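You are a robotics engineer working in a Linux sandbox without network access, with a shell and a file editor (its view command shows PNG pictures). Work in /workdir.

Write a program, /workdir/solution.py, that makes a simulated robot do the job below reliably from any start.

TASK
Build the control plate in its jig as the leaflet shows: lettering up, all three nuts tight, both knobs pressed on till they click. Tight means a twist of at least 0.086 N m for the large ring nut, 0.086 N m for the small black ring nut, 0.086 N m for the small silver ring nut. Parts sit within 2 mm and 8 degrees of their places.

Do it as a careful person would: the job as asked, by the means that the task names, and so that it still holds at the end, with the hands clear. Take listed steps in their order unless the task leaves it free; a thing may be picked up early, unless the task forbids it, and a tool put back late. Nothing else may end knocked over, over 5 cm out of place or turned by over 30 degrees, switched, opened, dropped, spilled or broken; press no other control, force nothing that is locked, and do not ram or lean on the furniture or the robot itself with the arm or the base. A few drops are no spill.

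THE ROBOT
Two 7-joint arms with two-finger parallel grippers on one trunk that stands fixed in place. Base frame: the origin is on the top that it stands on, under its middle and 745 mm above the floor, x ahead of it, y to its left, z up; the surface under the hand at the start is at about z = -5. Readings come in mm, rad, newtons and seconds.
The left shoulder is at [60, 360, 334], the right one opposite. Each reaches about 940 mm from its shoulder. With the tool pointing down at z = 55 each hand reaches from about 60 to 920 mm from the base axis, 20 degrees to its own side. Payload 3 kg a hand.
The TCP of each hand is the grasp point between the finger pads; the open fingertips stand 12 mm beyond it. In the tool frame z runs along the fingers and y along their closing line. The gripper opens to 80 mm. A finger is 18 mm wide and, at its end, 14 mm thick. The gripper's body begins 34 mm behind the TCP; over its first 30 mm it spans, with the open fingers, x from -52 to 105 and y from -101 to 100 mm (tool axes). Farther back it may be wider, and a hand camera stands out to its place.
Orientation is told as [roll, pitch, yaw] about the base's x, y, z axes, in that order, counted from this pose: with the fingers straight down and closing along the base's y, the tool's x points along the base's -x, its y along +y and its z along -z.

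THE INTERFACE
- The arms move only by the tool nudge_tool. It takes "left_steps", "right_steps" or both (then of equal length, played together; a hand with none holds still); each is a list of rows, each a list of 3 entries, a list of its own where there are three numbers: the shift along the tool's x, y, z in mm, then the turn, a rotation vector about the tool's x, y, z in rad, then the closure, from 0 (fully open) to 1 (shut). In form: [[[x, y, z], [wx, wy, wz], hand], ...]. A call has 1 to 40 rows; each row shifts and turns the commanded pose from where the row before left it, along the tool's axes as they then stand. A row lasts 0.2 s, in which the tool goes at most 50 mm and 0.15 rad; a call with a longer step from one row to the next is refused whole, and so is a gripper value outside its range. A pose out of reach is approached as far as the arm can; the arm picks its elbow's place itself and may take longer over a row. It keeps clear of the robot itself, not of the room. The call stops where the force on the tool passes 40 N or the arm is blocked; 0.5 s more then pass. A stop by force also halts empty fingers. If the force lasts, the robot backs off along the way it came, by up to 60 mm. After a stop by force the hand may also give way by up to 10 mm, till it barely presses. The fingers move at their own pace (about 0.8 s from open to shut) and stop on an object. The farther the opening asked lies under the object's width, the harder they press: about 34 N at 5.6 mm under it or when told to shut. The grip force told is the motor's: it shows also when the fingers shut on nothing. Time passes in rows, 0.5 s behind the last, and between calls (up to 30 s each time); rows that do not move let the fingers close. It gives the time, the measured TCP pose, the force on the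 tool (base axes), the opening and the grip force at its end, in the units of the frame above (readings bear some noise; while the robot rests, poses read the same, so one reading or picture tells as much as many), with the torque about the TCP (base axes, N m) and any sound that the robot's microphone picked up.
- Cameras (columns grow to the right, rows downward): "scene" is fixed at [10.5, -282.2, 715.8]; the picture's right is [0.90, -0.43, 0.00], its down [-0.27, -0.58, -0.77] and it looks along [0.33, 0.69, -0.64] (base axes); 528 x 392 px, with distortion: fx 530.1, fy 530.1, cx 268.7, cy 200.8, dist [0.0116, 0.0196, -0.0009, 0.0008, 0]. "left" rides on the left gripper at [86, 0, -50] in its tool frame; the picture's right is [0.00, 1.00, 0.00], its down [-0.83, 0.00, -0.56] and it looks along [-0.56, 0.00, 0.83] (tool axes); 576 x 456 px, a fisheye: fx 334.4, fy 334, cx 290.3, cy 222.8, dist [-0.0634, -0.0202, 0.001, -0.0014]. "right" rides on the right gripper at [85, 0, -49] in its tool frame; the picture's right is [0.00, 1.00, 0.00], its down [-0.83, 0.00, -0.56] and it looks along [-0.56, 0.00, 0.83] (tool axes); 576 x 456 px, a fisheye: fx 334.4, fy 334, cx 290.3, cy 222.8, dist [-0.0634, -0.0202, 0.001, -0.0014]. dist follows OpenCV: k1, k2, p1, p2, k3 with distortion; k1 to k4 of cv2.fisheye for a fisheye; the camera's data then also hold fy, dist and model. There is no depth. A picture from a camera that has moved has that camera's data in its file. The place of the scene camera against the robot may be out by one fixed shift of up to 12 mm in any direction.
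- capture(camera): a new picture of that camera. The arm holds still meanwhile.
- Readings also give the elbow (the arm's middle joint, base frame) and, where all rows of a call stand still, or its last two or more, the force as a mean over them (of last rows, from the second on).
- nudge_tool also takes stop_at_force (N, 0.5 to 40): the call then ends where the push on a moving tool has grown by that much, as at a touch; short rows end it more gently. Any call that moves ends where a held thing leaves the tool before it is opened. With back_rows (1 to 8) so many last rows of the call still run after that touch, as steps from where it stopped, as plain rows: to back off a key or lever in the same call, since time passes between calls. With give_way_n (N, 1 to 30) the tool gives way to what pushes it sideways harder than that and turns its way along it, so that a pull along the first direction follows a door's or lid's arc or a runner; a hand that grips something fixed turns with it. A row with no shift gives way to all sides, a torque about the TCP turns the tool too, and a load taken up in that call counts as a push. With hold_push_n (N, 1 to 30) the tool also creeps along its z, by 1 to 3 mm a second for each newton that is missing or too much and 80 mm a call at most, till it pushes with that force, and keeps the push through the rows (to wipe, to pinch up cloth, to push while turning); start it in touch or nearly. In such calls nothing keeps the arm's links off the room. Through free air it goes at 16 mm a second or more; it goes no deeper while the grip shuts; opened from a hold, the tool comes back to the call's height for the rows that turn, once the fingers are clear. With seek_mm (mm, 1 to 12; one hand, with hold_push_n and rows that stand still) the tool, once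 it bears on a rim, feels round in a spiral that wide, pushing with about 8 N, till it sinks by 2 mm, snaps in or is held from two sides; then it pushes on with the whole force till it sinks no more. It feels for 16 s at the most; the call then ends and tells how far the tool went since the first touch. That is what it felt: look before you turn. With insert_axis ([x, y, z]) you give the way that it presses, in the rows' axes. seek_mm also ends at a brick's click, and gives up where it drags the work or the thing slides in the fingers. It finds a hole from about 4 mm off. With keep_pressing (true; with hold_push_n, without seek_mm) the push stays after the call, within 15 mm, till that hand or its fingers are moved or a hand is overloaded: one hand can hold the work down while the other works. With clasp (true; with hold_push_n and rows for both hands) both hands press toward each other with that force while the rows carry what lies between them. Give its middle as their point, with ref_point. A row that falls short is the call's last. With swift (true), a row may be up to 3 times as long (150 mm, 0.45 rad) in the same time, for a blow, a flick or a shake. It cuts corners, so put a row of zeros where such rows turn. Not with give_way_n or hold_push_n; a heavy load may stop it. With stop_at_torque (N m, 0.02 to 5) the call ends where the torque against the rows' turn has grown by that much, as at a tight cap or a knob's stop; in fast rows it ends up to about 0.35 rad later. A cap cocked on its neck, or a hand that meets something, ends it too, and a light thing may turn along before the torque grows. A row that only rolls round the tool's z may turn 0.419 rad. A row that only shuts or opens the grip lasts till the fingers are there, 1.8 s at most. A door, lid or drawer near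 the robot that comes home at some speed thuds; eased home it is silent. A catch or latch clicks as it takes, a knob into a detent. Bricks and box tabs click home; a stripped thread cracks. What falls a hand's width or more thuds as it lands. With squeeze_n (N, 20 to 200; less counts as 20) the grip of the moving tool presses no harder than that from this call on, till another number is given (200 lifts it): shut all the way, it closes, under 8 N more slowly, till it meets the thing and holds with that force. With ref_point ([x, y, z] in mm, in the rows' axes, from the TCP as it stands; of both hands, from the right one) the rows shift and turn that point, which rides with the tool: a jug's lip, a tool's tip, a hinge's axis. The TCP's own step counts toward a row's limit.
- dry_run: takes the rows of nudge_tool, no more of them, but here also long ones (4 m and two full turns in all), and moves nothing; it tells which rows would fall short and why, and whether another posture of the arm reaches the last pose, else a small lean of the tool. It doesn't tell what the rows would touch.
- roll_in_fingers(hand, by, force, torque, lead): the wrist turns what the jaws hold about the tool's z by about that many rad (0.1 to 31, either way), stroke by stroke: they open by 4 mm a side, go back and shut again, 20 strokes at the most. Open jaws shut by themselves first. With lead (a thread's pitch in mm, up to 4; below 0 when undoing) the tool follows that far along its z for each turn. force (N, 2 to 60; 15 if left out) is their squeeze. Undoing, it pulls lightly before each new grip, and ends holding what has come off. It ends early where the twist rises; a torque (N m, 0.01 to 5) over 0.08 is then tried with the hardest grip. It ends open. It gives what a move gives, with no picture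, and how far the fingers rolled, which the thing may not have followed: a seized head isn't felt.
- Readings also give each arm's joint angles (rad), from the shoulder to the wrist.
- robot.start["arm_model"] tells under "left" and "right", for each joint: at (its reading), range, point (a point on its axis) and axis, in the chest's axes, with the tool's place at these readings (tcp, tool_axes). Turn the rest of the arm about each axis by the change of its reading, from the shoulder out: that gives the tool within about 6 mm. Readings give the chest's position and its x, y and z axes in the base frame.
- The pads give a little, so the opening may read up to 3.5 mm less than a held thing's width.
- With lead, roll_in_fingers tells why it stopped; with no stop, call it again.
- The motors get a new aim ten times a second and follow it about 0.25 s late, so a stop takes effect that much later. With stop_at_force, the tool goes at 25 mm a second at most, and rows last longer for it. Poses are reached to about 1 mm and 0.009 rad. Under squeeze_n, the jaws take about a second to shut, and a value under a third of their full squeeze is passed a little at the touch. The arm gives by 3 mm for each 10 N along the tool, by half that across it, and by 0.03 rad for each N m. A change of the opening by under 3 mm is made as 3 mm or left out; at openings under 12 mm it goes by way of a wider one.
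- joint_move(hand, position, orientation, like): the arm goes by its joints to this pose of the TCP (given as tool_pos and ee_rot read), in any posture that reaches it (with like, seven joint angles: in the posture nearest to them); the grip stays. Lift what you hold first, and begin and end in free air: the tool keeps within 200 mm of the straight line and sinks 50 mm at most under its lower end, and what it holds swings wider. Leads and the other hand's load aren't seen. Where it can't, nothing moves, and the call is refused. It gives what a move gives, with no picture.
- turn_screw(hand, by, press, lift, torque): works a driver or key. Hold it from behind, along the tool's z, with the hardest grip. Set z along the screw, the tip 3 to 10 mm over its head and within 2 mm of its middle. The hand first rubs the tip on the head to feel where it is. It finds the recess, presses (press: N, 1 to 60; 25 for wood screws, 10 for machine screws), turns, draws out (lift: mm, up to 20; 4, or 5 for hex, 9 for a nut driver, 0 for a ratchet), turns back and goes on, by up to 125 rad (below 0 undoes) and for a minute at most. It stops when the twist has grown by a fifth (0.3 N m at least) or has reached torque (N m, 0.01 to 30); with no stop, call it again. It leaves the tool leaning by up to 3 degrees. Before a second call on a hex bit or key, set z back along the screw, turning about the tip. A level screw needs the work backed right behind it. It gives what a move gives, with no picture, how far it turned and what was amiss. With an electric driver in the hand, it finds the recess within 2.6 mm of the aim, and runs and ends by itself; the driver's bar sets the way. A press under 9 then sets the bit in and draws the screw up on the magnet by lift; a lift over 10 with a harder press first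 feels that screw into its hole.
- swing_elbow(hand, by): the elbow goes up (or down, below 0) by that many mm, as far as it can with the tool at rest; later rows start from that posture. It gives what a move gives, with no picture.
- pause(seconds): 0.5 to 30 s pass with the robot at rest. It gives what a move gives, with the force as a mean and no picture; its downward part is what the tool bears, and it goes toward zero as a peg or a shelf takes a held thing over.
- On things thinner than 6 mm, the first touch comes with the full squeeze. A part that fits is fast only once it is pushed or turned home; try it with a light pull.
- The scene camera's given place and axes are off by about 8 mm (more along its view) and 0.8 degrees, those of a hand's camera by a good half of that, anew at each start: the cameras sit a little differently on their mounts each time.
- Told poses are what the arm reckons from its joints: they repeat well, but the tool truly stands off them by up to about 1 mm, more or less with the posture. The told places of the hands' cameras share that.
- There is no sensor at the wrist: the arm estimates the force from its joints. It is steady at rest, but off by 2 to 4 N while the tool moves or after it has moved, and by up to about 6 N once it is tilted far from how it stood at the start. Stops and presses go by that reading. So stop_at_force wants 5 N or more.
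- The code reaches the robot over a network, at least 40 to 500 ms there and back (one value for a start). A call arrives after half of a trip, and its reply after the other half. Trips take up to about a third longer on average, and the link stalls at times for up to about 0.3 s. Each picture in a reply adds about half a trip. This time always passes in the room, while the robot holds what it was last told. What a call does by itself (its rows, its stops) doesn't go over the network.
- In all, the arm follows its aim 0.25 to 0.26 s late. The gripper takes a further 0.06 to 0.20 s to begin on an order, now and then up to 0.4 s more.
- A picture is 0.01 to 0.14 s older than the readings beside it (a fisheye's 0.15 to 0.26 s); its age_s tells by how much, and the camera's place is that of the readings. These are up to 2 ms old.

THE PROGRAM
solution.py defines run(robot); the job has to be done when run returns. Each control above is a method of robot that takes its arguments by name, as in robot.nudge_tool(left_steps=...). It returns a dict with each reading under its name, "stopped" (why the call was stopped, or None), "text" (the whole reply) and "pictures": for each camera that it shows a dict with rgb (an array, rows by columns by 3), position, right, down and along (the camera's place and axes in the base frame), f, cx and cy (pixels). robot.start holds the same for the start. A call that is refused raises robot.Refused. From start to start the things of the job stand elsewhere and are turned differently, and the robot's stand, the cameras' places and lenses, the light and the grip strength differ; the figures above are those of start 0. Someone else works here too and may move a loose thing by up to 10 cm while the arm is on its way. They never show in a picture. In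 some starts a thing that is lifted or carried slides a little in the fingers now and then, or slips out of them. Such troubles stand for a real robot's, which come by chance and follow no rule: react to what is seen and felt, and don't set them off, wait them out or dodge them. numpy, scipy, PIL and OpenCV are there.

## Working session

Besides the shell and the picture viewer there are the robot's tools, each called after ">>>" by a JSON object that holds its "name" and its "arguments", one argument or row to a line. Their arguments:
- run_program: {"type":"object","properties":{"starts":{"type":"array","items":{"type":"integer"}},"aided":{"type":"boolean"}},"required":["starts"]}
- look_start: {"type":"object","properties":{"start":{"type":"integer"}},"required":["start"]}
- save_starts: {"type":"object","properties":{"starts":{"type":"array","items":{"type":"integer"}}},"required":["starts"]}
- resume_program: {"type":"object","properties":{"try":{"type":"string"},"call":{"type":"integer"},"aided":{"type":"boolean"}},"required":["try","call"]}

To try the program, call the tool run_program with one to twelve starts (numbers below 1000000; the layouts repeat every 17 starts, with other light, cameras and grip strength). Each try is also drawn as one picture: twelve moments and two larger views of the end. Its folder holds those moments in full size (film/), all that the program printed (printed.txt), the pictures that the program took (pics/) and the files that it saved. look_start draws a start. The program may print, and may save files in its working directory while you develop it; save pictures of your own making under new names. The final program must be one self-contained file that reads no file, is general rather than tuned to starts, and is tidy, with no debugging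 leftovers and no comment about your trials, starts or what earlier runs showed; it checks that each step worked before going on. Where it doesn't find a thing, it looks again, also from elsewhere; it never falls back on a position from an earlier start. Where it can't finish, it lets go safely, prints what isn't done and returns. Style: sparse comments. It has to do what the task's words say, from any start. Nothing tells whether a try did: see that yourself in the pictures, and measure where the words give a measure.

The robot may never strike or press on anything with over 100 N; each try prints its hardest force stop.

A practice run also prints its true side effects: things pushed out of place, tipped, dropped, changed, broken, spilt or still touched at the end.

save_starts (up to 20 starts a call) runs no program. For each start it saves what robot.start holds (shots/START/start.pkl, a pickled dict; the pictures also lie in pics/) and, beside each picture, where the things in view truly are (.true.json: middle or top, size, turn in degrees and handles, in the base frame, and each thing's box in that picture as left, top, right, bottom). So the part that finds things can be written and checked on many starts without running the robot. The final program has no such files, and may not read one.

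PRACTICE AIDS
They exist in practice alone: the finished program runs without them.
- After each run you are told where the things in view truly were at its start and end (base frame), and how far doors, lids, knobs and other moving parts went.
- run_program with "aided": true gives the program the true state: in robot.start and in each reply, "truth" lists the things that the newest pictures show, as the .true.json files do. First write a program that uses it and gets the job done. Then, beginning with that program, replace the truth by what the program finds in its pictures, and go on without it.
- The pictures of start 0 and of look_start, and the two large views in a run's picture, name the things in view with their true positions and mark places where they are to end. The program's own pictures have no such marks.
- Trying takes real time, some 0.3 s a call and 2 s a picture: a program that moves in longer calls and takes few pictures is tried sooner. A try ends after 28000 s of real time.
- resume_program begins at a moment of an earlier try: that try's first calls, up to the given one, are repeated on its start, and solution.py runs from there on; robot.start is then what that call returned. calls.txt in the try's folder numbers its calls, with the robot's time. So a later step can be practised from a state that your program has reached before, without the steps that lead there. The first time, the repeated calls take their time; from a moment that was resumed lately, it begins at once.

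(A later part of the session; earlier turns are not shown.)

```bash
cd /workdir; cat src/p1.py src/p2.py
```

```text
"""Builds the control plate in its jig with the left arm and its hand camera. Units: mm, rad, N."""
from collections import namedtuple
from contextlib import suppress
from copy import copy
from functools import lru_cache
from itertools import chain, islice, product, takewhile
from operator import itemgetter

import cv2
import numpy as np
from scipy import ndimage
from scipy.sparse.csgraph import dijkstra
from scipy.spatial.distance import cdist
from scipy.spatial.transform import Rotation

PI = np.pi
norm = np.linalg.norm
first, second = itemgetter(0), itemgetter(1)


class Trouble(Exception):
    """A step did not work."""


class Lost(Trouble):
    """A step did not work, and trying again will not help."""


class OutOfReach(Trouble):
    """The arm cannot make a planned move."""


# ---------------------------------------------------------------- geometry

def rot(vector):
    return Rotation.from_rotvec(vector).as_matrix()


def rotvec(R):
    return Rotation.from_matrix(R).as_rotvec()


def rz(a):
    c, s, o = np.cos(a), np.sin(a), np.zeros(np.shape(a))
    return np.stack([c, -s, o, s, c, o, o, o, o + 1], -1).reshape(o.shape + (3, 3))


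def ry(a):
    c, s, o = np.cos(a), np.sin(a), np.zeros(np.shape(a))
    return np.stack([c, o, s, o, o + 1, o, -s, o, c], -1).reshape(o.shape + (3, 3))


def wrap(a, period=2 * PI):
    return (a + period / 2) % period - period / 2


def unit(v):
    return v / (norm(v, axis=-1, keepdims=True) + 1e-12)


def grid(*axes):
    return np.stack(np.meshgrid(*axes, indexing="ij"), -1).reshape(-1, len(axes)).astype(float)


def downward(yaw, lean=0.0):
    """Tool axes with the fingers down; a lean above 0 raises the camera's side."""
    return rz(yaw) @ ry(lean) @ np.diag([-1.0, 1.0, -1.0])


class Pose:
    def __init__(self, p=(0, 0, 0), R=None):
        self.p = np.array(p, float)
        self.R = np.eye(3) if R is None else R

    def __call__(self, points):
        return np.asarray(points, float) @ self.R.T + self.p

    def __matmul__(self, other):
        return Pose(self(other.p), self.R @ other.R)

    @property
    def inv(self):
        return Pose(-self.p @ self.R, self.R.T)

    @property
    def yaw(self):
        return np.arctan2(self.R[1, 0], self.R[0, 0])

    @property
    def tilt(self):
        return np.arccos(np.clip(self.R[2, 2], -1, 1))

    def moved(self, shift, turn=(0, 0, 0)):
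        return Pose(self.p + shift, rot(turn) @ self.R)

    def toward(self, other, share):
        return self.moved(share * (other.p - self.p), share * rotvec(other.R @ self.R.T))

    def apart(self, other):
        return max(norm(other.p - self.p), 80 * norm(rotvec(other.R @ self.R.T)))

    def raised(self, height):
        return self.moved([0, 0, height])


# ---------------------------------------------------------------- the arm's shape and postures

SHOULDER = np.array([60.0, 360.0, 334.0])
UPPER_ARM, FOREARM, WRIST = np.array([[82.5, 0, 316], [-82.5, 0, 384], [-88, 0, 207]])
LIMITS = np.array([[-2.862, -1.727, -2.862, 0.105, -2.862, -0.575, -3.647],
                   [2.862, 1.727, 2.862, 3.036, 2.862, 3.124, 2.076]])
WEIGHTS = np.array([1, 4, 1, 4, 4, 4, 4])
# Balls that cover the links: link, centre in the link's frame, radius.
BALLS = np.array([
    [0, 0, 0, -290, 70], [0, -60, 0, -284, 90], [0, 0, 0, -240, 69], [0, 0, 0, -195, 69],
    [1, 0, 65, 0, 64], [1, 0, 50, -50, 58], [1, 0, 15, -110, 57], [1, 0, 0, -170, 57],
    [2, 0, -65, 0, 64], [2, 0, 0, 0, 60], [2, 0, -50, 50, 58], [2, 0, -15, 110, 57], [2, 0, 0, 170, 57],
    [3, -82, 0, -90, 58], [3, 0, -60, 0, 66], [4, 0, 60, 0, 66], [4, -82, 0, 90, 58],
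    [5, 0, 0, -220, 58], [5, 0, -50, -170, 48], [5, 0, -75, -85, 60], [5, 0, -76, 0, 63],
    [6, 0, 0, 0, 54], [6, -88, 0, -42, 52], [6, -88, 0, 15, 48],
    [7, 0, 0, -130, 47], [7, 0, 58, -125, 32], [7, -34, 0, -56, 22], [7, 55, 0, -75, 15],
    [7, 94, -10, -64, 12], [7, 94, 10, -64, 12], *[[7, 0, y, z, 31] for y in (-72, -36, 0, 36, 72) for z in (-60, -90)]], float)
LINK, RADII = BALLS[:, 0].astype(int), BALLS[:, 4]
# Straight moves may come a little nearer to the robot itself than joint moves.
JOINT_SPARE, NUDGE_SPARE, ROOM_SPARE = 1.0, -4.0, 8.0


def link_frames(q):
    """Axes and origins of the base and the seven links, for each row of joint angles."""
    R = [np.tile(np.eye(3), (len(q), 1, 1))]
    for i in range(7):
        R.append(R[-1] @ (ry(q[:, i]) if i % 2 else rz(-q[:, i])))
    shoulder = np.tile(SHOULDER, (len(q), 1))
    elbow = shoulder + R[3] @ UPPER_ARM
    wrist = elbow + R[4] @ FOREARM
    tcp = wrist + R[6] @ WRIST
    return np.stack(R, 1), np.stack([shoulder] * 3 + [elbow] * 2 + [wrist] * 2 + [tcp], 1)


def tool_at(q):
    R, P = link_frames(q[None])
    return Pose(P[0, 7], R[0, 7])


def postures(pose):
    """All joint angles that reach a tool pose, evenly sampled."""
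    q7 = np.linspace(*LIMITS[:, 6], 700)
    R6 = pose.R @ rz(q7)
    v = SHOULDER - pose.p + R6 @ WRIST
    a, b = norm(UPPER_ARM), norm(FOREARM)
    found = []
    with np.errstate(invalid="ignore"):
        q4 = np.arccos(((v ** 2).sum(1) - a * a - b * b) / (2 * a * b)) + np.arccos(UPPER_ARM @ FOREARM / a / b)
        v4 = -ry(-q4) @ UPPER_ARM - FOREARM
        v6 = np.einsum("nij,ni->nj", R6, v)
        for side in (1, -1):
            q6 = wrap(side * np.arccos(v4[:, 2] / np.hypot(v6[:, 0], v6[:, 2])) - np.arctan2(v6[:, 0], v6[:, 2]))
            v5 = np.einsum("nij,nj->ni", ry(q6), v6)
            q5 = wrap(np.arctan2(v5[:, 1], v5[:, 0]) - np.arctan2(v4[:, 1], v4[:, 0]))
            R3 = R6 @ (ry(q4) @ rz(-q5) @ ry(q6)).transpose(0, 2, 1)
            for s in (1, -1):
                found.append(np.stack([-np.arctan2(s * R3[:, 1, 2], s * R3[:, 0, 2]), s * np.arccos(R3[:, 2, 2]),
                                       -np.arctan2(s * R3[:, 2, 1], -s * R3[:, 2, 0]), q4, q5, q6, q7], 1))
    q = np.vstack(found)
    q = q[((q > LIMITS[0]) & (q < LIMITS[1])).all(1)]
    run = np.cumsum(np.sqrt(np.diff(q, axis=0, prepend=q[:1]) ** 2 @ WEIGHTS))
    return q[np.unique(run // 0.2, return_index=True)[1]]


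def ball_centres(q):
    R, P = link_frames(q)
    return P[:, LINK] + np.einsum("nkij,kj->nki", R[:, LINK], BALLS[:, 1:4])


def self_gaps(q):
    """Room to spare beyond the distance that the robot keeps from itself, at the forearm and at the hand."""
    c, near, far = ball_centres(q), LINK <= 2, LINK >= 5
    gaps = (norm(c[:, near, None] - c[:, None, far], axis=-1) - RADII[near, None] - RADII[far]).min(1)
    return gaps[:, LINK[far] < 7].min(1) - 20, gaps[:, LINK[far] == 7].min(1) - 42


def self_clearance(q):
    return np.minimum(*self_gaps(q))


def jacobian(R, P):
    axes = np.stack([R[:, i + 1, :, 1] if i % 2 else -R[:, i + 1, :, 2] for i in range(7)], 1)
    return np.concatenate([np.cross(axes, P[:, 7:] - P[:, [0, 0, 0, 3, 5, 5, 7]]) / 300, axes], 2)


def drift(q, start, goal):
    """The postures that the arm takes by itself on a straight move, and whether they get there."""
    count = 2 + int(start.apart(goal) / 10)
    path = [q]
    for share in np.r_[1:count + 1, count, count] / count:
        pose, (R, P), step = start.toward(goal, share), link_frames(path[-1]), 0
        error = np.c_[(pose.p - P[:, 7]) / 300, rotvec(pose.R @ R[:, 7].transpose(0, 2, 1))]
        J = jacobian(R, P)
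        for _ in range(2):
            step = (J @ np.linalg.solve(J.transpose(0, 2, 1) @ J + 1e-4 * np.eye(6), error[..., None]))[..., 0]
            J = J * ((path[-1] + step > LIMITS[0]) & (path[-1] + step < LIMITS[1]))[..., None]
        path.append(np.clip(path[-1] + step, *LIMITS))
    return path, (norm(error, axis=1) < 0.003) & (np.abs(np.diff(path, axis=0)).max((0, 2)) < 0.5)


def hops(a, b):
    """The costs of the small changes of posture from each of a to each of b; infinite for large ones."""
    gap = (a[:, None] - b) ** 2 @ WEIGHTS
    return np.where(gap < 0.6, 2.5 * gap + 0.4, np.inf)


def swings(q):
    return hops(q, q) + np.where(self_clearance(q) < JOINT_SPARE, np.inf, 0)


def hand_points(opening):
    """Points on the fingers and a little outside the gripper's body and its fittings, in the tool frame."""
    profile = [(0, 12), (7, 12), (14, 12), (0, 3), (15, 3), (0, -6), (16, -6), (8, -16), (22, -16), (27, -26)]
    fingers = [(x, s * (opening / 2 + y), z) for x in (-9, 0, 9) for s in (-1, 1) for y, z in profile]
    span = np.linspace(-104, 104, 15)
    return np.vstack([fingers, grid([-22, 0, 22], span, [-31]), grid([-34, 34], span, [-62, -95]),
                      grid([-55, -38], [-18, 0, 18], [-34, -54, -74]), grid([72, 90, 107], [-15, 0, 15], [-37, -64])])


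# The gripper's underside, sampled so closely that no shaft fits between the points.
PALM = np.vstack([grid(np.r_[-24:25:6], np.r_[-102:103:6], [-31]), grid(np.r_[-54:-29:6, 72:109:6], np.r_[-18:19:6], [-35])])


class Room:
    """Boxes that the arm keeps clear of. The hand travels above ceiling; daring is taken off the arm's margins."""

    def __init__(self):
        self.boxes, self.ceiling, self.daring = {}, 270.0, 0
        self.add("mast", Pose([0, 0, 0], ry(-0.18)), [-30, -35, 0], [30, 35, 1000])
        self.add("mast foot", Pose(), [-70, -60, -20], [70, 60, 110])

    def add(self, name, pose, low, high):
        low, high = np.array(low, float), np.array(high, float)
        self.boxes[name] = (pose((low + high) / 2), pose.R, (high - low) / 2)

    def place(self, part, pose):
        corners = part.shape.corners
        for piece, points in (("body", corners[corners[:, 2] < 25]), ("stem", corners[corners[:, 2] >= 25])):
            self.boxes.pop((part.name, piece), None)
            if pose is not None and len(points):
                self.add((part.name, piece), pose, points.min(0) * [1, 1, 0], points.max(0))

    def distance(self, points, far=50.0):
        """How far each point is from the nearest box, up to far."""
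        least, flat = np.full(points.shape[:-1], far), points.reshape(-1, 3)
        low, high = flat.min(0) - far, flat.max(0) + far
        centres, axes, halves = map(np.array, zip(*self.boxes.values()))
        reach = (np.abs(axes) * halves[:, None]).sum(2)
        for i in np.flatnonzero(((centres + reach > low) & (centres - reach < high)).all(1)):
            d = np.abs((points - centres[i]) @ axes[i]) - halves[i]
            least = np.minimum(least, norm(np.maximum(d, 0), axis=-1) + np.minimum(d.max(-1), 0))
        return least

    def clear(self, points, poses, margin):
        """Whether points of the tool stay clear on the straight way through the poses."""
        places = [pose(points) for pose in poses]
        swept = [np.linspace(a, b, 2 + int(norm(b[0] - a[0]) / 9))[1:] for a, b in zip(places, places[1:])]
        return all(self.distance(p, margin + 1.0).min() >= margin for p in places[:1] + swept)

    def arm_clearance(self, q):
        links = (LINK >= 3) & (RADII > 31)
        return (self.distance(ball_centres(q)[:, links], 120.0) - RADII[links]).min(1)

    def strain(self, q, spare):
        """How awkward each posture is: near joint limits, itself, the room or a singularity."""
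        def lack(value, enough):
            return np.maximum(0, 1 - value / enough) ** 2
        slack = np.minimum(q - LIMITS[0], LIMITS[1] - q)
        R, P = link_frames(q)
        elbow, dexterity = P[:, 3] - SHOULDER, np.linalg.svd(jacobian(R, P), compute_uv=False)[:, -1]
        (forearm, hand), free = self_gaps(q), self.arm_clearance(q)
        barred = (forearm < spare) | (np.minimum(hand - spare, free - ROOM_SPARE) < -self.daring)
        return (2 * lack(slack, np.array([.5, .4, .5, .25, .5, .4, .6])).sum(1) + 4 * lack(slack, 0.06).sum(1)
                + 4 * lack(hand, 40) + lack(hand, 4) + 3 * lack(forearm, 38) + lack(forearm, 4) + 6 * lack(free, 45)
                + 3 * lack(dexterity, 0.3) + (elbow[:, 1] / 300) ** 2 + ((326 - elbow[:, 2]) / 300) ** 2
                + np.where(barred, np.inf, 0))

    def effort(self, pose, spare=NUDGE_SPARE):
        q = postures(pose)
        return self.strain(q, spare).min() if len(q) else np.inf

    @lru_cache(300)
    def outlook(self, *poses):
        """The clear postures for the first pose, and what it costs to go on from each through the later poses."""
        q = postures(poses[0])
        cost = self.strain(q, NUDGE_SPARE) if len(q) else np.zeros(0)
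        q, cost = q[cost < np.inf], cost[cost < np.inf]
        return q, cost + self.onward(q, *poses)

    def onward(self, q, here, *poses):
        if not poses or not len(q):
            return np.zeros(len(q))
        if here.apart(poses[0]) > 35:
            poses = here.toward(poses[0], 1 / (1 + here.apart(poses[0]) // 35)), *poses
        later, cost = self.outlook(*poses)
        if np.isinf(cost).all():
            return np.full(len(q), np.inf)
        cost = (dijkstra(swings(later)) + cost).min(1)
        path, arrived = drift(q, here, poses[0])
        arrived &= self.strain(path[-1], NUDGE_SPARE) < np.inf
        return (hops(np.where(arrived[:, None], path[-1], q), later) + cost).min(1) + 8 * ~arrived

    def ways_out(self, pose, points):
        """Ways of two straight legs from a pose up to where a joint move may begin or end."""
        rise = max(0, self.ceiling + 24 - pose(points)[:, 2].min())
        margin = min(0, self.distance(pose(points)).min() - 0.1)
        outward = unit((pose.p - SHOULDER) * [1, 1, 0])
        for shift, veer in chain(product((0, 15, 30, -25, 50, -50, 80, 110), [0]), product((40, 80), (-1.1, 1.1))):
            gate = pose.raised(rise).moved(shift * rz(veer) @ outward)
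            if self.clear(points, [gate], 13) and self.effort(gate, 5) < np.inf:
                for knee in (pose.raised(rise * share) for share in (1, 0.5, 0.2, 0.05)):
                    if self.clear(points, [pose, knee, gate], margin) and self.effort(knee) < np.inf:
                        yield knee, gate

    def ways_in(self, points, *poses):
        """The ways down to the first pose on which some posture leads on through all of them."""
        return ((knee, gate) for knee, gate in self.ways_out(poses[0], points)
                if self.outlook(gate, knee, *poses)[1].min(initial=np.inf) < np.inf)

    def low_ways(self, start, end, points):
        """Ways between two poses in short legs that stay just above the work, each with a cost for its detour."""
        swing = rotvec(end.R @ start.R.T)
        outward = unit(((start.p + end.p) / 2 - SHOULDER) * [1, 1, 0])
        turns = [swing] + [swing - 2 * PI * unit(swing)] * bool(abs(swing[2]) > 1.2 and abs(unit(swing)[2]) > 0.99)
        for bow, (early, late), turn in product((0, 40, -40, 90), ((0, 1), (0.45, 1), (0.3, 0.7)), turns):
            t = np.linspace(0, 1, 101)
            p = start.p + np.outer(t, end.p - start.p) * [1, 1, 0] + np.outer(np.sin(PI * t), bow * outward)
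            share = np.clip((t - early) / (late - early), 0, 1)
            run = np.r_[0, np.cumsum(np.hypot(norm(np.diff(p, axis=0), axis=1) / 50, np.diff(share) * norm(turn) / 0.5))]
            stops = np.searchsorted(run, np.linspace(0, run[-1], 2 + int(run[-1])))
            poses = [Pose(p[i], rot(turn * share[i]) @ start.R) for i in stops]
            rises = [next((rise for rise in range(0, 120, 7) if self.clear(points, [a.raised(rise), b.raised(rise)], 9)), None)
                     for a, b in zip(poses, poses[1:])]
            if None not in rises:
                rises = np.maximum.accumulate(rises + [end.p[2] - start.p[2]])
                yield abs(bow) / 60 + early + 0.3 * norm(turn), [pose.raised(rise) for pose, rise in zip(poses, rises)]


# ---------------------------------------------------------------- moving

NOTHING = np.zeros((0, 3))


def rows_between(start, goal, closure, step, turn=0.13):
    w = rotvec(start.R.T @ goal.R)
    n = int(np.clip(np.ceil(max(norm(goal.p - start.p) / step, norm(w) / turn)), 1, 40))
    return [[((goal.p - start.p) / n @ start.R @ rot(w * i / n)).tolist(), (w / n).tolist(), closure]
            for i in range(n)]


def told_pose(reply, hand):
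    return Pose(reply[hand + "_tool_pos"], Rotation.from_euler("xyz", reply[hand + "_ee_rot"]).as_matrix() @ downward(0))


def trail(before, node):
    """The nodes on a shortest way, without the first."""
    return trail(before, before[node]) + [node] if before[node] >= 0 else []


class Arm:
    def __init__(self, robot, room):
        self.robot, self.room = robot, room
        self.closure = float(np.clip(1 - robot.start["left_opening"] / 80, 0, 1))
        self.load, self.taken_at = NOTHING, None
        self.sounds, self.bumps = "", np.zeros((0, 7))
        self.note(robot.start)

    def note(self, reply, goal=None):
        """Takes over the readings. Rows add to the commanded pose, so that is tracked as the aim."""
        slipped = len(self.load) and abs(reply["left_opening"] - self.opening) > 1.8
        self.pose = told_pose(reply, "left")
        self.q = np.array(reply["left_joint angles"])
        self.opening = reply["left_opening"]
        self.sounds += str(reply.get("heard") or "")
        self.aim = self.pose
        if goal is not None and not reply["stopped"] and norm(goal.p - self.pose.p) < 2:
            self.aim = goal.toward(self.pose, 0.4)
        if slipped:
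            raise Trouble("a part slipped in the fingers")
        return reply["stopped"] or ""

    @property
    def points(self):
        return np.vstack([hand_points(self.opening), self.load])

    def nudge(self, rows, goal=None, **options):
        return self.note(self.robot.nudge_tool(left_steps=rows, **options), goal)

    def still(self, count=1):
        return [[[0, 0, 0], [0, 0, 0], self.closure]] * count

    def jaws(self, opening, squeeze=200):
        self.closure = float(1 - opening / 80)
        self.nudge(self.still(2), self.aim, squeeze_n=squeeze)

    def joint_move(self, q, splits=3):
        before, goal = self.q, tool_at(q)
        try:
            reply = self.robot.joint_move(hand="left", position=goal.p.tolist(), like=q.tolist(),
                                          orientation=Rotation.from_matrix(goal.R @ downward(0)).as_euler("xyz").tolist())
        except self.robot.Refused:
            # With a load the robot refuses ways that tilt the tool much, but takes them in halves.
            return splits > 0 and self.joint_move((self.q + q) / 2, splits - 1) and self.joint_move(q, splits - 1)
        stopped = self.note(reply, goal)
        if stopped and "robot's body" not in stopped:
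            self.bumps = np.vstack([self.bumps, self.q + 0.25 * unit(q - before)])
            if splits:
                self.joint_move(before, 0)
            raise Trouble("the arm was stopped")
        return not stopped

    def margins(self, q):
        """For each posture, the room to spare at the robot itself, round the arm, round the hand, under it, and
        to where the arm was once stopped."""
        R, P = link_frames(q)
        points = self.points @ R[:, 7].transpose(0, 2, 1) + P[:, 7:]
        return np.stack([self_clearance(q), self.room.arm_clearance(q), self.room.distance(points, 30.0).min(1),
                         points[..., 2].min(1) - self.room.ceiling,
                         100 * norm(q[:, None] - self.bumps, axis=-1).min(1, initial=1)], 1)

    def prospect(self, poses):
        """The cost of going from here through the poses, and the postures to swing the elbow through first."""
        q, cost = self.room.outlook(self.aim, *poses)
        now = np.minimum(self.room.strain(self.q[None], NUDGE_SPARE), 20) + self.room.onward(self.q[None], self.aim, *poses)
        q, cost = np.vstack([self.q, q]), np.r_[now, cost]
        swing, before = dijkstra(swings(q), indices=0, return_predecessors=True)
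        return (swing + cost).min(), q[trail(before, (swing + cost).argmin())]

    def swivel(self, poses):
        """Swings the elbow, with the tool at rest, to suit the way ahead."""
        for q in self.prospect(poses)[1]:
            if not self.joint_move(q, 0):
                break

    def suits(self, goal):
        """Whether the postures that the arm takes by itself get it straight to a pose."""
        path, arrived = drift(self.q[None], self.aim, goal)
        spare = np.c_[self_gaps(np.vstack(path))[0] - NUDGE_SPARE, self.room.arm_clearance(np.vstack(path)) - 4]
        return (arrived[0] and (spare >= np.minimum(0, spare[0]) - 2).all() and "fall short" not in
                self.robot.dry_run(left_steps=rows_between(self.aim, goal, self.closure, 12))["text"])

    def straight(self, poses, step, force):
        """Goes to the first pose, by halves where the elbow has to be swung on the way; tells whether it touched."""
        goal = poses[0]
        if not self.suits(goal):
            self.swivel(poses)
            if not self.suits(goal):
                if self.aim.apart(goal) < 7:
                    raise OutOfReach("a straight move is out of reach")
                return self.straight([self.aim.toward(goal, 0.5), *poses], step, force) or self.straight(poses, step, force)
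        stopped = self.nudge(rows_between(self.aim, goal, self.closure, step), goal, stop_at_force=force)
        if "blocked" in stopped or (not stopped and self.pose.apart(goal) > 3.2):
            raise OutOfReach("a straight move fell short")
        return bool(stopped)

    def line(self, goal, tolerance=1.5):
        """Goes straight through free air."""
        if self.aim.apart(goal) > tolerance and self.straight([goal], 4, 12):
            raise Trouble("a straight move was stopped")

    def feel(self, goal, force=7):
        """Creeps toward a pose; tells whether something was touched."""
        return self.straight([goal], 1.2, force)

    def follow(self, way, later=()):
        self.swivel([*way, *later])
        for i, pose in enumerate(way, 1):
            if self.aim.apart(pose) > 1.5:
                self.line(pose)
                self.swivel([*way[i:], *later])

    def route(self, goal, rng, direct):
        """Joint waypoints to a posture in short, clear legs, from two trees that grow toward each other."""
        need = np.minimum(self.margins(np.array([self.q, goal])).min(0) - [1, 2, 1, 1, 1], [6, 20, 18, 16, 50])

        def steps(a, b, size):
            return np.linspace(a, b, 2 + int(np.abs(a - b).max() / size))[1:]

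        def clear(a, b):
            return all((self.margins(steps(a, b, size)) >= need).all() for size in (0.25, 0.04))

        def shortened(a, *way):
            n = next(n for n in reversed(range(len(way))) if not n or (direct and clear(a, way[n])))
            return [*steps(a, way[n], 1.2), *(shortened(*way[n:]) if way[n + 1:] else [])]

        trees = [[[self.q]], [[goal]]]
        for growth in range(25):
            tips = [np.array([branch[-1] for branch in tree]) for tree in trees]
            gaps = cdist(*tips) * rng.uniform(1, 1.3, [len(tree) for tree in trees])
            for i, k in zip(*np.unravel_index(np.argsort(gaps, None)[:20 * (direct or growth > 1)], gaps.shape)):
                if clear(tips[0][i], tips[1][k]):
                    return shortened(*trees[0][i], *trees[1][k][::-1])
            for tree, own, other in zip(trees, tips, tips[::-1]):
                aims = np.clip(rng.choice(other, 80) + rng.normal(size=(80, 7)) * rng.uniform(0, 3, (80, 1)), *LIMITS)
                near = cdist(aims, own).argmin(1)
                shoots = np.linspace(own[near], own[near] + 0.3 * unit(aims - own[near]), 7)[1:].clip(*LIMITS)
                good = (self.margins(shoots.reshape(-1, 7)) >= need).reshape(6, 80, -1).all((0, 2))
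                tree += [tree[i] + [tip] for i, tip in zip(near[good], shoots[-1, good])]
        return []

    def travel(self, *poses):
        """Goes round all obstacles to the first pose, in a posture that suits the later ones too."""
        rng, tried = np.random.default_rng(0), []
        options, cost = self.room.outlook(*poses)
        cost = cost / len(poses) + 0.07 * ((options - self.q) ** 2).sum(1)
        cost[self_clearance(options) < JOINT_SPARE] = np.inf
        for q in options[np.argsort(cost)[:np.isfinite(cost).sum()]]:
            if any(np.abs(q - other).max() < 0.3 for other in tried) or len(tried) > 4:
                continue
            tried.append(q)
            for direct in (True, False):
                route = self.route(q, rng, direct)
                if not route:
                    break
                if all(self.joint_move(via) for via in route):
                    return True
        return False

    def leave(self):
        """Rises to the height of travel, as far as the arm can."""
        if (self.margins(self.q[None]) < [JOINT_SPARE, -np.inf, 13, 14, 0]).any():
            up = [self.aim.raised(max(0, self.room.ceiling + 24 - self.aim(self.points)[:, 2].min()))]
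            ways = islice(self.room.ways_out(self.aim, self.points), 12)
            with suppress(OutOfReach):
                self.follow(next((way for way in ways if self.prospect(way)[0] < np.inf), up))

    def visit(self, pose, *later, opening=None):
        """Comes down to a pose from above the work, in a posture that suits the later poses too."""
        self.leave()
        if len(self.load) and (self.margins(self.q[None])[0, 2:4] < 0).all():
            raise OutOfReach("the arm cannot lift its load clear")
        opening = self.opening if opening is None else opening
        if opening < self.opening - 3:
            self.jaws(opening)
        for knee, gate in islice(self.room.ways_in(np.vstack([hand_points(opening), self.load]), pose, *later), 0, 9, 4):
            if self.travel(gate, knee, pose, *later):
                if opening > self.opening + 3:
                    self.jaws(opening)
                return self.follow([knee, pose], later)
        raise OutOfReach("the arm finds no way to %s" % pose.p.round())

    def low_way(self, start, later, points):
        """The low way from a pose to the later ones that suits the arm best; empty if there is none."""
        def cost(poses):
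            return self.prospect(poses)[0] if start is self.aim else self.room.outlook(*poses)[1].min(initial=np.inf)
        options = ((detour + cost(way + later) / 8, way) for detour, way in self.room.low_ways(start, later[0], points))
        return min(islice((o for o in options if o[0] < np.inf), 5), key=first, default=(0, []))[1]

    def bring(self, pose, *later):
        """Goes low and slowly; goes over the top where that cannot be done."""
        way = self.low_way(self.aim, [pose, *later], self.points)
        with suppress(OutOfReach):
            if way:
                return self.follow(way + [pose], later)
        return self.visit(pose, *later)
```

```bash
cd /workdir; cat src/p7.py
```

```text
# ---------------------------------------------------------------- the job

OVERVIEWS = [Pose([400, 330, 340], downward(0, 0.6)), Pose([330, 170, 340], downward(0, 0.4)),
             Pose([330, 380, 340], downward(-0.8, 0.2))]
TWISTS, STROKES, THREAD, LEANS = (0.12, 0.105, 0.095), (1.3, 1.0, 0.7, 0.4), 0.75, (0, -0.1, 0.1)


def aimed(target, yaw, lean, distance):
    """The tool pose at which the camera sees a point from that far, clear of the fingers."""
    R = downward(yaw, lean)
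    return Pose(target - R @ (distance * np.array([-0.43, 0, 0.903]) + [86, 0, -50]), R)


class Job(Bench):
    def __init__(self, robot):
        super().__init__()
        self.robot, self.arm = robot, Arm(robot, self.room)
        self.eye = Eye(robot, self.arm)
        self.doubtful = self.arm.pose
        # A picture with nothing in it to fit ends in one of the last two.
        self.mishaps = (Trouble, robot.Refused, ValueError, cv2.error)

    def look_at(self, target, distance, lean, opening=60, unlike=None):
        """A picture of a point from a handy side; with unlike, from another side than that view."""
        options = []
        for yaw, other, extra in product(ANY_WAY[::2], (-0.15, 0.1, 0.35, 0.6, 0.85), (0, 35, 90)):
            pose = aimed(target, yaw, other, distance + extra)
            roomy = pose.p[2] > self.jig.p[2] + 62 and norm((pose.p - SHOULDER)[:2]) > 125 + opening / 2
            if roomy and self.room.clear(hand_points(opening), [pose], 13):
                alike = 0 if unlike is None else 8 * max(0, pose.R[:, 1] @ unlike.tool.R[:, 1])
                options.append((self.room.effort(pose) + 6 * abs(other - lean) + extra / 10 + alike, pose))
        for cost, pose in sorted(options, key=first)[:6]:
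            with suppress(OutOfReach):
                self.arm.visit(pose, opening=opening)
                return self.eye.look()
        raise OutOfReach("there is no view of %s" % target.round())

    def park_right_arm(self):
        start = told_pose(self.robot.start, "right")
        high, aside = Pose([*start.p[:2], 420], start.R), Pose([480, -380, 420], start.R)
        self.robot.nudge_tool(right_steps=rows_between(start, high, 0, 40) + rows_between(high, aside, 0, 40))

    def survey(self):
        """Finds the jig, the leaflet and the parts that have no place of their own."""
        self.park_right_arm()
        leftmost = (ball_centres(self.arm.q[None])[0, :, 1] + RADII).max()
        self.room.add("side wall", Pose(), [-900, max(525, leftmost + 18), -100], [900, 2000, 1500])
        self.room.add("back wall", Pose(), [580, -900, -100], [2000, 900, 1500])
        wide = next((view for view in self.wide_views(None) if self.find_jig(view)), None)
        if wide is None:
            raise Lost("the jig is not in sight")
        self.eye.balance(wide, self.jig)
        self.set_leaflet(self.spot_leaflet(wide))
        for part in self.parts:
            self.set_part(part, part.home and self.jig @ part.home)
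        for part in self.parts:
            if part.pose is None:
                self.search(part, wide)

    def find_jig(self, wide):
        """Measures the jig from close by, and with it how the camera sits on the hand."""
        jig, score = self.spot_jig(wide)
        if score < 0.6:
            return False
        self.set_jig(jig.raised(10))
        self.set_leaflet(jig @ Pose([0, 110, -BOARD_DROP]))
        views = [self.look_at(jig([0, 0, JIG_TOP]), 175, 0.6, 40)]
        views.append(self.look_at(jig([0, 0, JIG_TOP]), 160, 0.35, 14, views[0]))
        self.eye.find_pads(views + [wide])
        jig = self.spot_jig(wide)[0]
        jigs = [fit(view, JIG, jig, LEVEL, (), (12, 8, 5, 3))[0] for view in views]
        scores = self.eye.calibrate(views + [wide], jigs)
        self.set_jig(fit(views[1], JIG, jigs[1], LEVEL)[0])
        return min(scores) > 0.5

    def wide_views(self, near):
        if near is not None:
            with suppress(OutOfReach):
                view = self.look_at(near, 230, 0.35, 80)
                yield view
                yield self.look_at(near, 230, 0.1, 80, view)
        for pose in OVERVIEWS:
            with suppress(OutOfReach):
                self.arm.visit(pose, opening=80)
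                yield self.eye.look()

    def search(self, part, *views):
        """Looks for a part from afar, then from close by wherever it may be."""
        near, radius = (self.jig.p, 600) if part.last_seen is None else (part.last_seen, 120)
        if part.round and self.near_seat(part, near) and self.seated(self.look_at(self.jig(part.seat.p), 130, -0.15), part, 0.52):
            return
        tried = []
        for view in chain(views, self.wide_views(part.last_seen)):
            guesses = []
            for strength, place in self.leads(view, part, near, radius, 3 if part.kind in ("pot", "plate") else 12):
                pose, score = self.recognise(view, part, place)
                if not self.is_fixture(part, pose):
                    guesses.append((score + 0.4 * strength, pose(part.shape.middle)))
            if part.home:
                guesses.append((self.refine(view, part, self.jig @ part.home)[1] + 0.2, self.jig(part.home(part.shape.middle))))
            fresh = (middle for _, middle in sorted(guesses, key=first, reverse=True)
                     if all(norm(middle - point) > 10 for point in tried))
            for middle in islice(fresh, 2):
                tried.append(middle)
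                with suppress(OutOfReach):
                    if self.inspect(part, middle):
                        return
            radius *= 1.5
        raise Lost("the %s is nowhere to be seen" % part.name)

    def inspect(self, part, near):
        """Looks closely for a part near a point, from a second side too unless the first look settles it."""
        view = self.look_at(near, 120 + part.shape.radius, -0.15)
        pose, score = self.identify(view, part, near)
        if self.near_seat(part, near) and self.seated(view, part, score - 0.1):
            return True
        if part.kind == "pot" and self.accept(view, part, pose, score, 0.64):
            return True
        other = self.look_at(near, 120 + part.shape.radius, -0.15, unlike=view)
        fits = [fit(view, part.shape, start, part.freedom(RESTING), self.others(part), also=[other])
                for start in (pose, self.identify(other, part, near)[0])]
        pose, score = self.resolve([view, other], part, near)
        pose, score = max(fits + [(pose, score - 0.05)], key=second)
        if part.period == PI and pose.R[:, 0] @ self.jig.R[:, 0] < 0:
            pose = pose @ Pose(R=rz(PI))
        return self.accept(view, part, pose, score, 0.5)

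    def accept(self, view, part, pose, score, enough=None):
        """Notes a fit as the part's pose if the picture bears it out, else notes the part as lost."""
        good = (score > (enough or (0.47 if part.kind == "nut" else 0.4)) and not self.is_fixture(part, pose)
                and shows_colour(view, part.shape, pose, part.colour, self.others(part)))
        self.set_part(part, pose if good else None)
        return good

    def seated(self, view, part, rival=0.0):
        pose, score, proud = self.over_seat(view, part)
        good = self.accept(view, part, pose, score * (score > rival and proud < part.slack))
        part.proud = proud if good else None
        if good:
            self.room.place(part, self.jig @ part.seat)
        return good

    def arrival(self, part, transfer, tool):
        """The hand's poses at the end of a transfer."""
        last = self.jig @ transfer.goal @ tool
        return [last.raised(transfer.height)] + (Planner(self.room, self.jig, part).turns(last) if transfer.final else [last])

    def pick(self, part, transfer):
        """Takes a part; returns the hand's pose in its frame."""
        arm, planned, grip = self.arm, part.pose, transfer.grip
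        self.set_part(part, None)
        arrival = self.arrival(part, transfer, grip.tool)
        loaded = np.vstack([hand_points(grip.width), grip.tool.inv(part.shape.hull)])
        way = arm.low_way(planned.raised(LIFT) @ grip.tool, arrival, loaded)
        self.set_part(part, planned)
        poses = [planned @ grip.clear, planned @ grip.tool]
        try:
            arm.visit(*poses, *(way and way + arrival), opening=grip.width + GAP)
        except OutOfReach:
            arm.visit(*poses, opening=grip.width + GAP)
        view = self.eye.look()
        pose, score = self.refine(view, part, planned)
        if (not self.accept(view, part, pose, score) or norm(pose.R - planned.R) > 0.4 or norm(pose.p - planned.p) > 7
                or (pose.apart(planned) > 3 and not self.planner(part).has_room(pose, grip, LIFT))):
            raise Trouble("the %s is not where it was" % part.name)
        arm.line(pose @ grip.clear)
        grasp = pose @ grip.tool
        self.set_part(part, None)
        tips = grasp(grid([-9, 9], [-10, 10], [12]))
        if (tips - self.on_ground(tips))[:, 2].min() < 1.6:
            touched = arm.feel(grasp @ Pose([0, 0, 3.5]))
            if touched and arm.pose.p[2] < grasp.p[2] + 2:
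                arm.nudge(rows_between(arm.aim, arm.aim.raised(0.3), arm.closure, 1))
        else:
            arm.feel(grasp)
        if grasp.inv(arm.pose.p)[2] < -3.5:
            arm.line(pose @ grip.clear)
            raise OutOfReach("the fingers met something beside the %s" % part.name)
        arm.jaws(0, part.squeeze)
        arm.load, arm.taken_at = grip.tool.inv(part.shape.hull), arm.pose
        if abs(arm.opening - grip.width + 0.5) > 3:
            self.let_go(grip.width + GAP, norm(grip.tool.p - grip.clear.p))
            raise Trouble("the grip on the %s is not as planned" % part.name)
        tool = pose.inv @ arm.pose
        tool = tool @ Pose([0, tool.inv(grip.tool.p)[1], 0])
        arm.line(arm.aim.raised(LIFT))
        return tool

    def let_go(self, opening, back):
        """Opens the fingers and draws them back, as far as the arm can."""
        self.arm.load = NOTHING
        self.arm.jaws(min(opening, 80))
        with suppress(OutOfReach):
            self.arm.line(self.arm.aim @ Pose([0, 0, -back]))

    def in_hand(self, view, part, tool):
        """Measures the hand's pose in the frame of the part that it holds."""
        held, pad = view.tool @ tool.inv, view.tool @ Pose([0, 0, 6])
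        twirls = np.r_[-0.4:0.41:0.2] if part.kind in ("pot", "switch") else [0]
        fits = [fit(view, part.shape, held, part.freedom([.5, .5, .3, .002, .002, .01]))]
        starts = [pad @ Pose(R=ry(swing)) @ pad.inv @ held @ Pose(R=rz(twirl))
                  for swing in np.r_[-0.6:0.61:0.1] for twirl in twirls]
        shifts = grid(np.r_[-7:7.1:0.7], [0], np.r_[-4:8.1:0.7]) @ view.tool.R.T
        for _, start in scan(view, part.shape, starts, shifts, 2)[:4]:
            axes = np.c_[np.cross(view.tool.R[:, 1], start.R[:, 2]), view.tool.R[:, 1], start.R[:, 2]]
            pose, score = fit(view, part.shape, start, [2, .5, 2, .003, .1, .003 + max(twirls) / 8], axes=axes)
            fits.append((pose, score - 0.06 - 0.01 * norm(pose.p - held.p)))
        pose, score = max(fits, key=second)
        if score < 0.4:
            raise Trouble("the %s does not sit in the fingers as it should" % part.name)
        return pose.inv @ view.tool

    def sight_jig(self, view, part, tool):
        """Measures the jig past the held part, from a little aside where that hides it."""
        arm, above = self.arm, self.arm.aim.raised(8)
        for aside in (above.moved(shift * self.jig.R[:, 1]) for shift in (40, -40)):
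            hidden = not self.jig_score(view, self.jig, (part.shape, view.tool @ tool.inv))
            if hidden and self.room.clear(arm.points, [above, aside], 5):
                arm.line(above)
                with suppress(OutOfReach):
                    arm.line(aside)
                    view = self.eye.look()
                arm.line(above)
        return self.refit_jig(view, (part.shape, view.tool @ tool.inv))

    def put(self, part, transfer, tool):
        """Sets the held part down, looking anew before each try."""
        arm, goal, height = self.arm, transfer.goal, transfer.height
        arm.bring(*self.arrival(part, transfer, tool))
        slack = part.slack if transfer.final else 4.0
        for attempt in range(4):
            view = self.eye.look()
            if abs(arm.opening - transfer.grip.width + 0.5) > 3:
                raise Trouble("the %s has slipped" % part.name)
            tool = self.in_hand(view, part, tool)
            target = (self.sight_jig(view, part, tool) if transfer.final else self.jig) @ goal @ tool
            arm.line(target.raised(height - 2), 0.3)
            # Each short leg takes out some of the arm's sideways error.
            any(arm.feel(target.raised(rise), 6) for rise in (19, 15.5, 13, 11, -8) if rise < height - 2.5)
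            if attempt and arm.pose.p[2] - target.p[2] > slack:
                arm.nudge(arm.still(3), hold_push_n=8, seek_mm=2, insert_axis=(-arm.pose.R[2]).tolist())
            if arm.pose.p[2] - target.p[2] < slack:
                return tool
            arm.line(target.raised(height))
        raise Trouble("the %s does not go into its place" % part.name)

    def next_transfer(self, part, to_seat):
        """Plans with wide margins first."""
        for self.room.daring, stages in ((-5, 2), (0, 3), (7, 4))[part.kind != "pot":]:
            transfer = self.planner(part).plan(part.pose, stages, to_seat=to_seat)
            if transfer:
                self.room.daring = max(self.room.daring, 0)
                return transfer
        barred, part.barred = part.barred, []
        raise (Trouble if barred or self.drag(part) else Lost)("the hand cannot get at the %s" % part.name)

    def drag(self, part):
        """Draws a part toward open ground under the shut fingertips; tells whether there was a way to."""
        arm, way = self.arm, self.planner(part).way_to_drag(part.pose)
        if way:
            arm.visit(way[0].raised(12), *way, opening=0)
            self.set_part(part, None)
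            part.last_seen += way[1].p - way[0].p
            arm.feel(way[0].raised(-8))
            arm.nudge(rows_between(arm.aim, arm.aim.raised(-1.3), arm.closure, 1))
            arm.nudge(rows_between(*way, arm.closure, 2), stop_at_force=18)
            arm.nudge(rows_between(arm.aim, arm.aim.raised(12), arm.closure, 4))
        return bool(way)

    def carry(self, part, to_seat=True):
        """One transfer of a part."""
        arm, transfer = self.arm, self.next_transfer(part, to_seat)
        arm.leave()
        self.doubtful = part.pose @ transfer.grip.tool
        tool = self.pick(part, transfer)
        self.doubtful, arm.sounds = self.jig @ transfer.goal @ transfer.grip.tool, ""
        tool = self.put(part, transfer, tool)
        pose, arm.load = arm.pose @ tool.inv, NOTHING
        part.last_seen = pose(part.shape.middle)
        if transfer.final and part.kind == "nut":
            self.catch_thread(self.stroke(), tool.inv.p)
        self.let_go(transfer.grip.width + GAP, norm(transfer.grip.tool.p - transfer.grip.clear.p))
        if transfer.final:
            stays = self.seated(self.eye.look(), part) or (part is self.plate and any(self.rub_down(part) for _ in range(3)))
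        elif part.round:
            stays = self.inspect(part, part.last_seen)
        else:
            view = self.eye.look()
            stays = self.accept(view, part, *self.refine(view, part, pose))
        if not stays:
            raise Trouble("the %s did not stay where it was put" % part.name)

    def stroke(self):
        """How far the hand can turn clockwise from here."""
        return next((angle for angle in STROKES if self.arm.suits(self.arm.aim @ Pose(R=rz(angle)))), 0.0)

    def catch_thread(self, angle, centre=(0, 0)):
        """Turns the held nut under a light push."""
        self.arm.nudge([[[0, 0, 0], [0, 0, angle / 7], 1.0]] * 7, hold_push_n=4, ref_point=[*centre[:2], 0])

    def stand_over(self, part, place, stances, opening):
        """Takes the handiest stance over a place. A stance is a pose over the part and one to work on it."""
        arm, planner = self.arm, Planner(self.room, self.jig, part)

        def cost(stance):
            above, at = stance
            turning = 2 * planner.stroke(at)[1] if part.kind == "nut" else 0
            return planner.effort(above) + planner.effort(at) + turning + 0.3 * norm(at.R - arm.aim.R) + 25 * (PI - above.tilt)

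        above, self.doubtful = min(([pose.moved(place) for pose in stance] for stance in stances), key=cost)
        arm.jaws(opening)
        arm.bring(above, *planner.turns(self.doubtful))
        return above, self.doubtful

    def hover(self, part, stances, opening):
        """Takes a stance over a seated part, measures the part, and returns the stance as it should then be."""
        place = part.pose.p
        stance = self.stand_over(part, place, stances, opening)
        if not self.seated(self.eye.look(), part):
            raise Trouble("the %s is not on its place" % part.name)
        return [pose.moved(part.pose.p - place) for pose in stance]

    def rub_down(self, plate):
        """Rubs the plate to and fro with the fingertips either side of its middle; tells whether it is then seated."""
        arm, seat = self.arm, self.jig @ plate.seat
        self.room.place(plate, seat.raised(14))
        arm.leave()
        stances = [(Pose([0, 0, 42], downward(yaw, lean)), Pose([0, 0, 11], downward(yaw))) for yaw in ANY_WAY for lean in LEANS]
        above, pose = self.stand_over(plate, seat.p, stances, 17)
        arm.line(pose.raised(18))
        arm.feel(pose, 6)
        phase = np.arange(41) * PI / 4
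        rosette = 1.8 * np.sin(phase)[:, None] * rz(phase / 6)[:, :, 0]
        sway = np.outer(np.sin(0.6 * phase), [0, 0, 0.025])
        arm.nudge([[shift, turn, arm.closure] for shift, turn in zip(*np.diff([rosette, sway], axis=1).tolist())], hold_push_n=6)
        arm.nudge(rows_between(arm.aim, pose.raised(18), arm.closure, 4))
        arm.line(above)
        return self.seated(self.eye.look(), plate)

    def roll(self, nut, pose, twist):
        """One stroke on a nut from a pose, with no twist under a push. Returns the angle and whether the nut withstood it."""
        arm = self.arm
        arm.line(pose, 0.4)
        if self.stroke() < STROKES[0]:
            arm.swivel(Planner(self.room, self.jig, nut).turns(pose)[1:])
            arm.line(pose, 0.4)
        angle = self.stroke()
        if not angle:
            raise OutOfReach("the hand cannot turn the %s" % nut.name)
        if twist is None:
            arm.jaws(0, nut.squeeze)
            self.catch_thread(angle)
            arm.jaws(nut.holds[0].width + GAP)
            return angle, False
        reply = self.robot.roll_in_fingers(hand="left", by=angle, force=15, torque=twist, lead=THREAD)
        arm.closure = float(1 - reply["left_opening"] / 80)
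        stopped = arm.note(reply)
        if "blocked" in stopped or norm(arm.pose.p - pose.p) > 4:
            raise OutOfReach("the hand strayed while it turned the %s" % nut.name)
        if arm.opening < nut.holds[0].width + 4:
            raise Trouble("the fingers missed the %s" % nut.name)
        return angle, "twist" in stopped

    def tighten(self, nut):
        """Rolls a nut down its thread, centring the hand anew now and then, till it withstands the twist twice."""
        arm, idle = self.arm, 0.0
        stances = [(Pose([0, 0, 35], downward(yaw, lean)), Pose([0, 0, 13], downward(yaw))) for yaw in ANY_WAY for lean in LEANS]
        for _ in range(12):
            above, pose = self.hover(nut, stances, nut.holds[0].width + GAP)
            arm.line(above, 0.5)
            if arm.feel(pose) and arm.pose.p[2] > pose.p[2] + 2:
                raise Trouble("the fingers met something beside the %s" % nut.name)
            rolled = stops = 0
            while stops < 2 and (rolled < 14 or stops):
                sunk = rolled / (2 * PI) * THREAD
                # Once the nut is down and no stop comes, the fingers slip: less twist is asked.
                twist = None if nut.proud > 4 and rolled < 3 else TWISTS[min(int(idle / 14), len(TWISTS) - 1)]
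                angle, tight = self.roll(nut, pose.raised(-min(sunk, nut.proud)), twist)
                rolled, stops, idle = rolled + angle, (stops + 1) * tight, idle + angle * (nut.proud - sunk < 0.5)
            arm.line(pose)
            arm.line(above)
            if stops and self.seated(self.eye.look(), nut) and nut.proud < 2:
                return
        raise Lost("the %s does not get tight" % nut.name)

    def press(self, knob):
        """Presses a knob with the shut fingertips, harder and harder, till it clicks."""
        arm = self.arm
        if "snap" not in arm.sounds:
            tips = [Pose([0, 0, knob.shape.high[2]], downward(yaw, lean)) @ Pose([7 * np.sign(lean), 0, -12])
                    for yaw in ANY_WAY for lean in LEANS]
            above, pose = self.hover(knob, [(pose.raised(22), pose) for pose in tips], 0)
            arm.line(pose.raised(10), 0.5)
            arm.feel(pose.raised(-4))
            for push in (20, 30):
                if "snap" not in arm.sounds:
                    arm.nudge(arm.still(8), hold_push_n=push)
            if "snap" not in arm.sounds:
                arm.nudge([[[0, 0, 0.3], [0, 0, 0], 1.0]] * 40, stop_at_force=33)
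            arm.nudge(rows_between(arm.aim, arm.aim.raised(12), arm.closure, 4))
            arm.line(above)
        if "snap" not in arm.sounds:
            raise Trouble("the %s did not click" % knob.name)

    def secure(self, part):
        return not self.gets_barred(part) or self.carry(part, to_seat=False)

    def check_pockets(self):
        """Sees to it that all that goes under the plate is still in place."""
        view = self.look_at(self.jig([0, 0, 30]), 160, 0.35)
        for part in self.parts[:self.parts.index(self.plate)]:
            if not self.seated(view, part):
                self.persist(self.build, part)

    def check_lettering(self, plate):
        views = chain([self.eye.look()], islice(self.wide_views(plate.pose.p), 2))
        if not any(shows_lettering(view, self.over_seat(view, plate)[0]) for view in views):
            raise Lost("the plate's lettering is not on top")

    def build(self, part):
        if part.proud is None:
            if part is self.plate and norm((part.pose.p - self.jig.p)[:2]) > 40:
                self.check_pockets()
            self.carry(part)
        finish = {"plate": self.check_lettering, "nut": self.tighten, "knob": self.press}.get(part.kind)
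        if part.proud is not None and finish:
            finish(part)
        return part.proud is not None

    def persist(self, step, part):
        """Repeats a step till it tells that it is done, finding the part anew where a mishap has moved it."""
        for _ in range(14):
            try:
                if part.pose is None:
                    self.search(part)
                if step(part):
                    return
            except self.mishaps as why:
                if len(self.arm.load):
                    with suppress(*self.mishaps):
                        self.set_aside(part)
                if isinstance(why, Lost):
                    raise
                if isinstance(why, OutOfReach):
                    part.barred.append(self.doubtful)
                print("Trying again: %s." % why)
        raise Lost("the %s could not be fitted" % part.name)

    def havens(self, part):
        """Poses from which the load may be lowered: where it was taken, and over open places."""
        arm, poses = self.arm, []
        places = self.jig(grid(np.r_[-200:261:20], np.r_[-60:61:15], [0]))
        costs = norm(places - arm.aim.p, axis=1) / 60 - self.room.distance(places + [0, 0, 70], 70.0)
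        for place, R in product(places[np.argsort(costs)[:8]], (arm.aim.R, arm.taken_at.R)):
            held = arm.load @ R.T
            poses.append(Pose(place - np.r_[(held.min(0) + held.max(0))[:2] / 2, (arm.points @ R[2]).min() - 10], R))
        poses, back = sorted(poses, key=lambda p: self.room.effort(p) + norm(p.R - arm.aim.R))[:6:2], [arm.taken_at.raised(44)]
        return back + poses if part.kind == "plate" or norm((arm.aim.p - back[0].p)[:2]) < 5 else poses + back

    def set_aside(self, part):
        """Frees the hand after a mishap; what it still holds, perhaps lower than before, is set down by touch."""
        arm, load = self.arm, self.arm.load
        arm.load = NOTHING
        # Fingers that stand round something else, such as a shaft, may be holding that: they only open.
        if self.room.distance(arm.pose(grid([-9, -3, 3, 9], [0], [-6, 3, 12]))).min() > 1:
            arm.jaws(0, part.squeeze)
            arm.load = np.vstack([load, load - 25 * arm.pose.R[2]])
            for pose in self.havens(part):
                with suppress(Trouble):
                    if arm.opening > 2:
                        arm.bring(pose)
                        arm.feel(pose.raised(-46))
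                    break
        part.last_seen = self.on_ground(arm.pose.p)
        self.let_go(arm.opening + GAP, 30)


def run(robot):
    job = Job(robot)
    left = list(job.parts)
    try:
        job.survey()
        for part in job.parts:
            if part.kind == "pot":
                job.persist(job.secure, part)
        while left:
            job.persist(job.build, left[0])
            left.pop(0)
    except job.mishaps as why:
        print("Stopped: %s. Not fitted: %s." % (why, ", ".join(part.name for part in left)))
    with suppress(*job.mishaps):
        job.arm.visit(OVERVIEWS[0])
```

```bash
cd /workdir; sleep 60; grep -n -i "FAIL\|Trying\|Error\|Traceback" tmp/a.txt tmp/b.txt; tail -10 tmp/b.txt; cat /tmp/bash_jobs.1000/737ed76b3e15/rc
```

```text
tmp/b.txt:33:Trying again: a straight move is out of reach.
== layout 15
toggle switch  10s N14 J10 5.9 L3.9 [19.  4. 23.]  | c7/2/5 w13 (215 616 42 y90 l0)>(265 423 52 y90 l0)
blue pot       16s N30 J16 8.5 L3.2 [ 6.  3. 28.]  | c12/3/0 w6 (194 416 62 y-23 l50)>(267 609 62 y-45 l50) STAGE | c7/1/4 w8 (265 611 52 y75 l-0)>(265 371 62 y-45 l0)
green pot       8s N18 J13 5.6 L0.2 [ 6. 10. 54.]  | c6/0/2 w8 (396 431 39 y-35 l-10)>(266 320 63 y-135 l-10)
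plate          13s N18 J10 7.1 L3.3 [12.  2. 23.]  | c10/1/6 w36 (316 614 28 y90 l0)>(265 415 56 y90 l0)
large nut       8s N86 J10 3.4 L0.4 [ 7.  2. 54.]  | c8/2/2 w18 (220 231 34 y180 l0)>(265 423 64 y-135 l0)3333333333333333333333333333333
black nut       9s N81 J5 1.9 L0.3 [ 8. 18. 54.]  | c8/1/2 w14 (220 179 34 y-165 l0)>(265 371 64 y-150 l0)3333333333333333333333333333333
silver nut      8s N78 J5 2.1 L0.2 [ 7. 18. 54.]  | c7/1/2 w14 (220 127 34 y-150 l0)>(265 319 64 y-150 l0)3333333333333333333333333333333
black knob      7s N26 J1 0.8 L0.0 [ 7. 21. 54.]  | c4/1/3 w20 (305 201 36 y165 l0)>(265 371 73 y165 l0)
cream knob      6s N25 J5 1.7 L0.2 [11. 24. 54.]  | c3/1/3 w20 (305 145 36 y-165 l0)>(265 319 73 y-165 l0)
0
```

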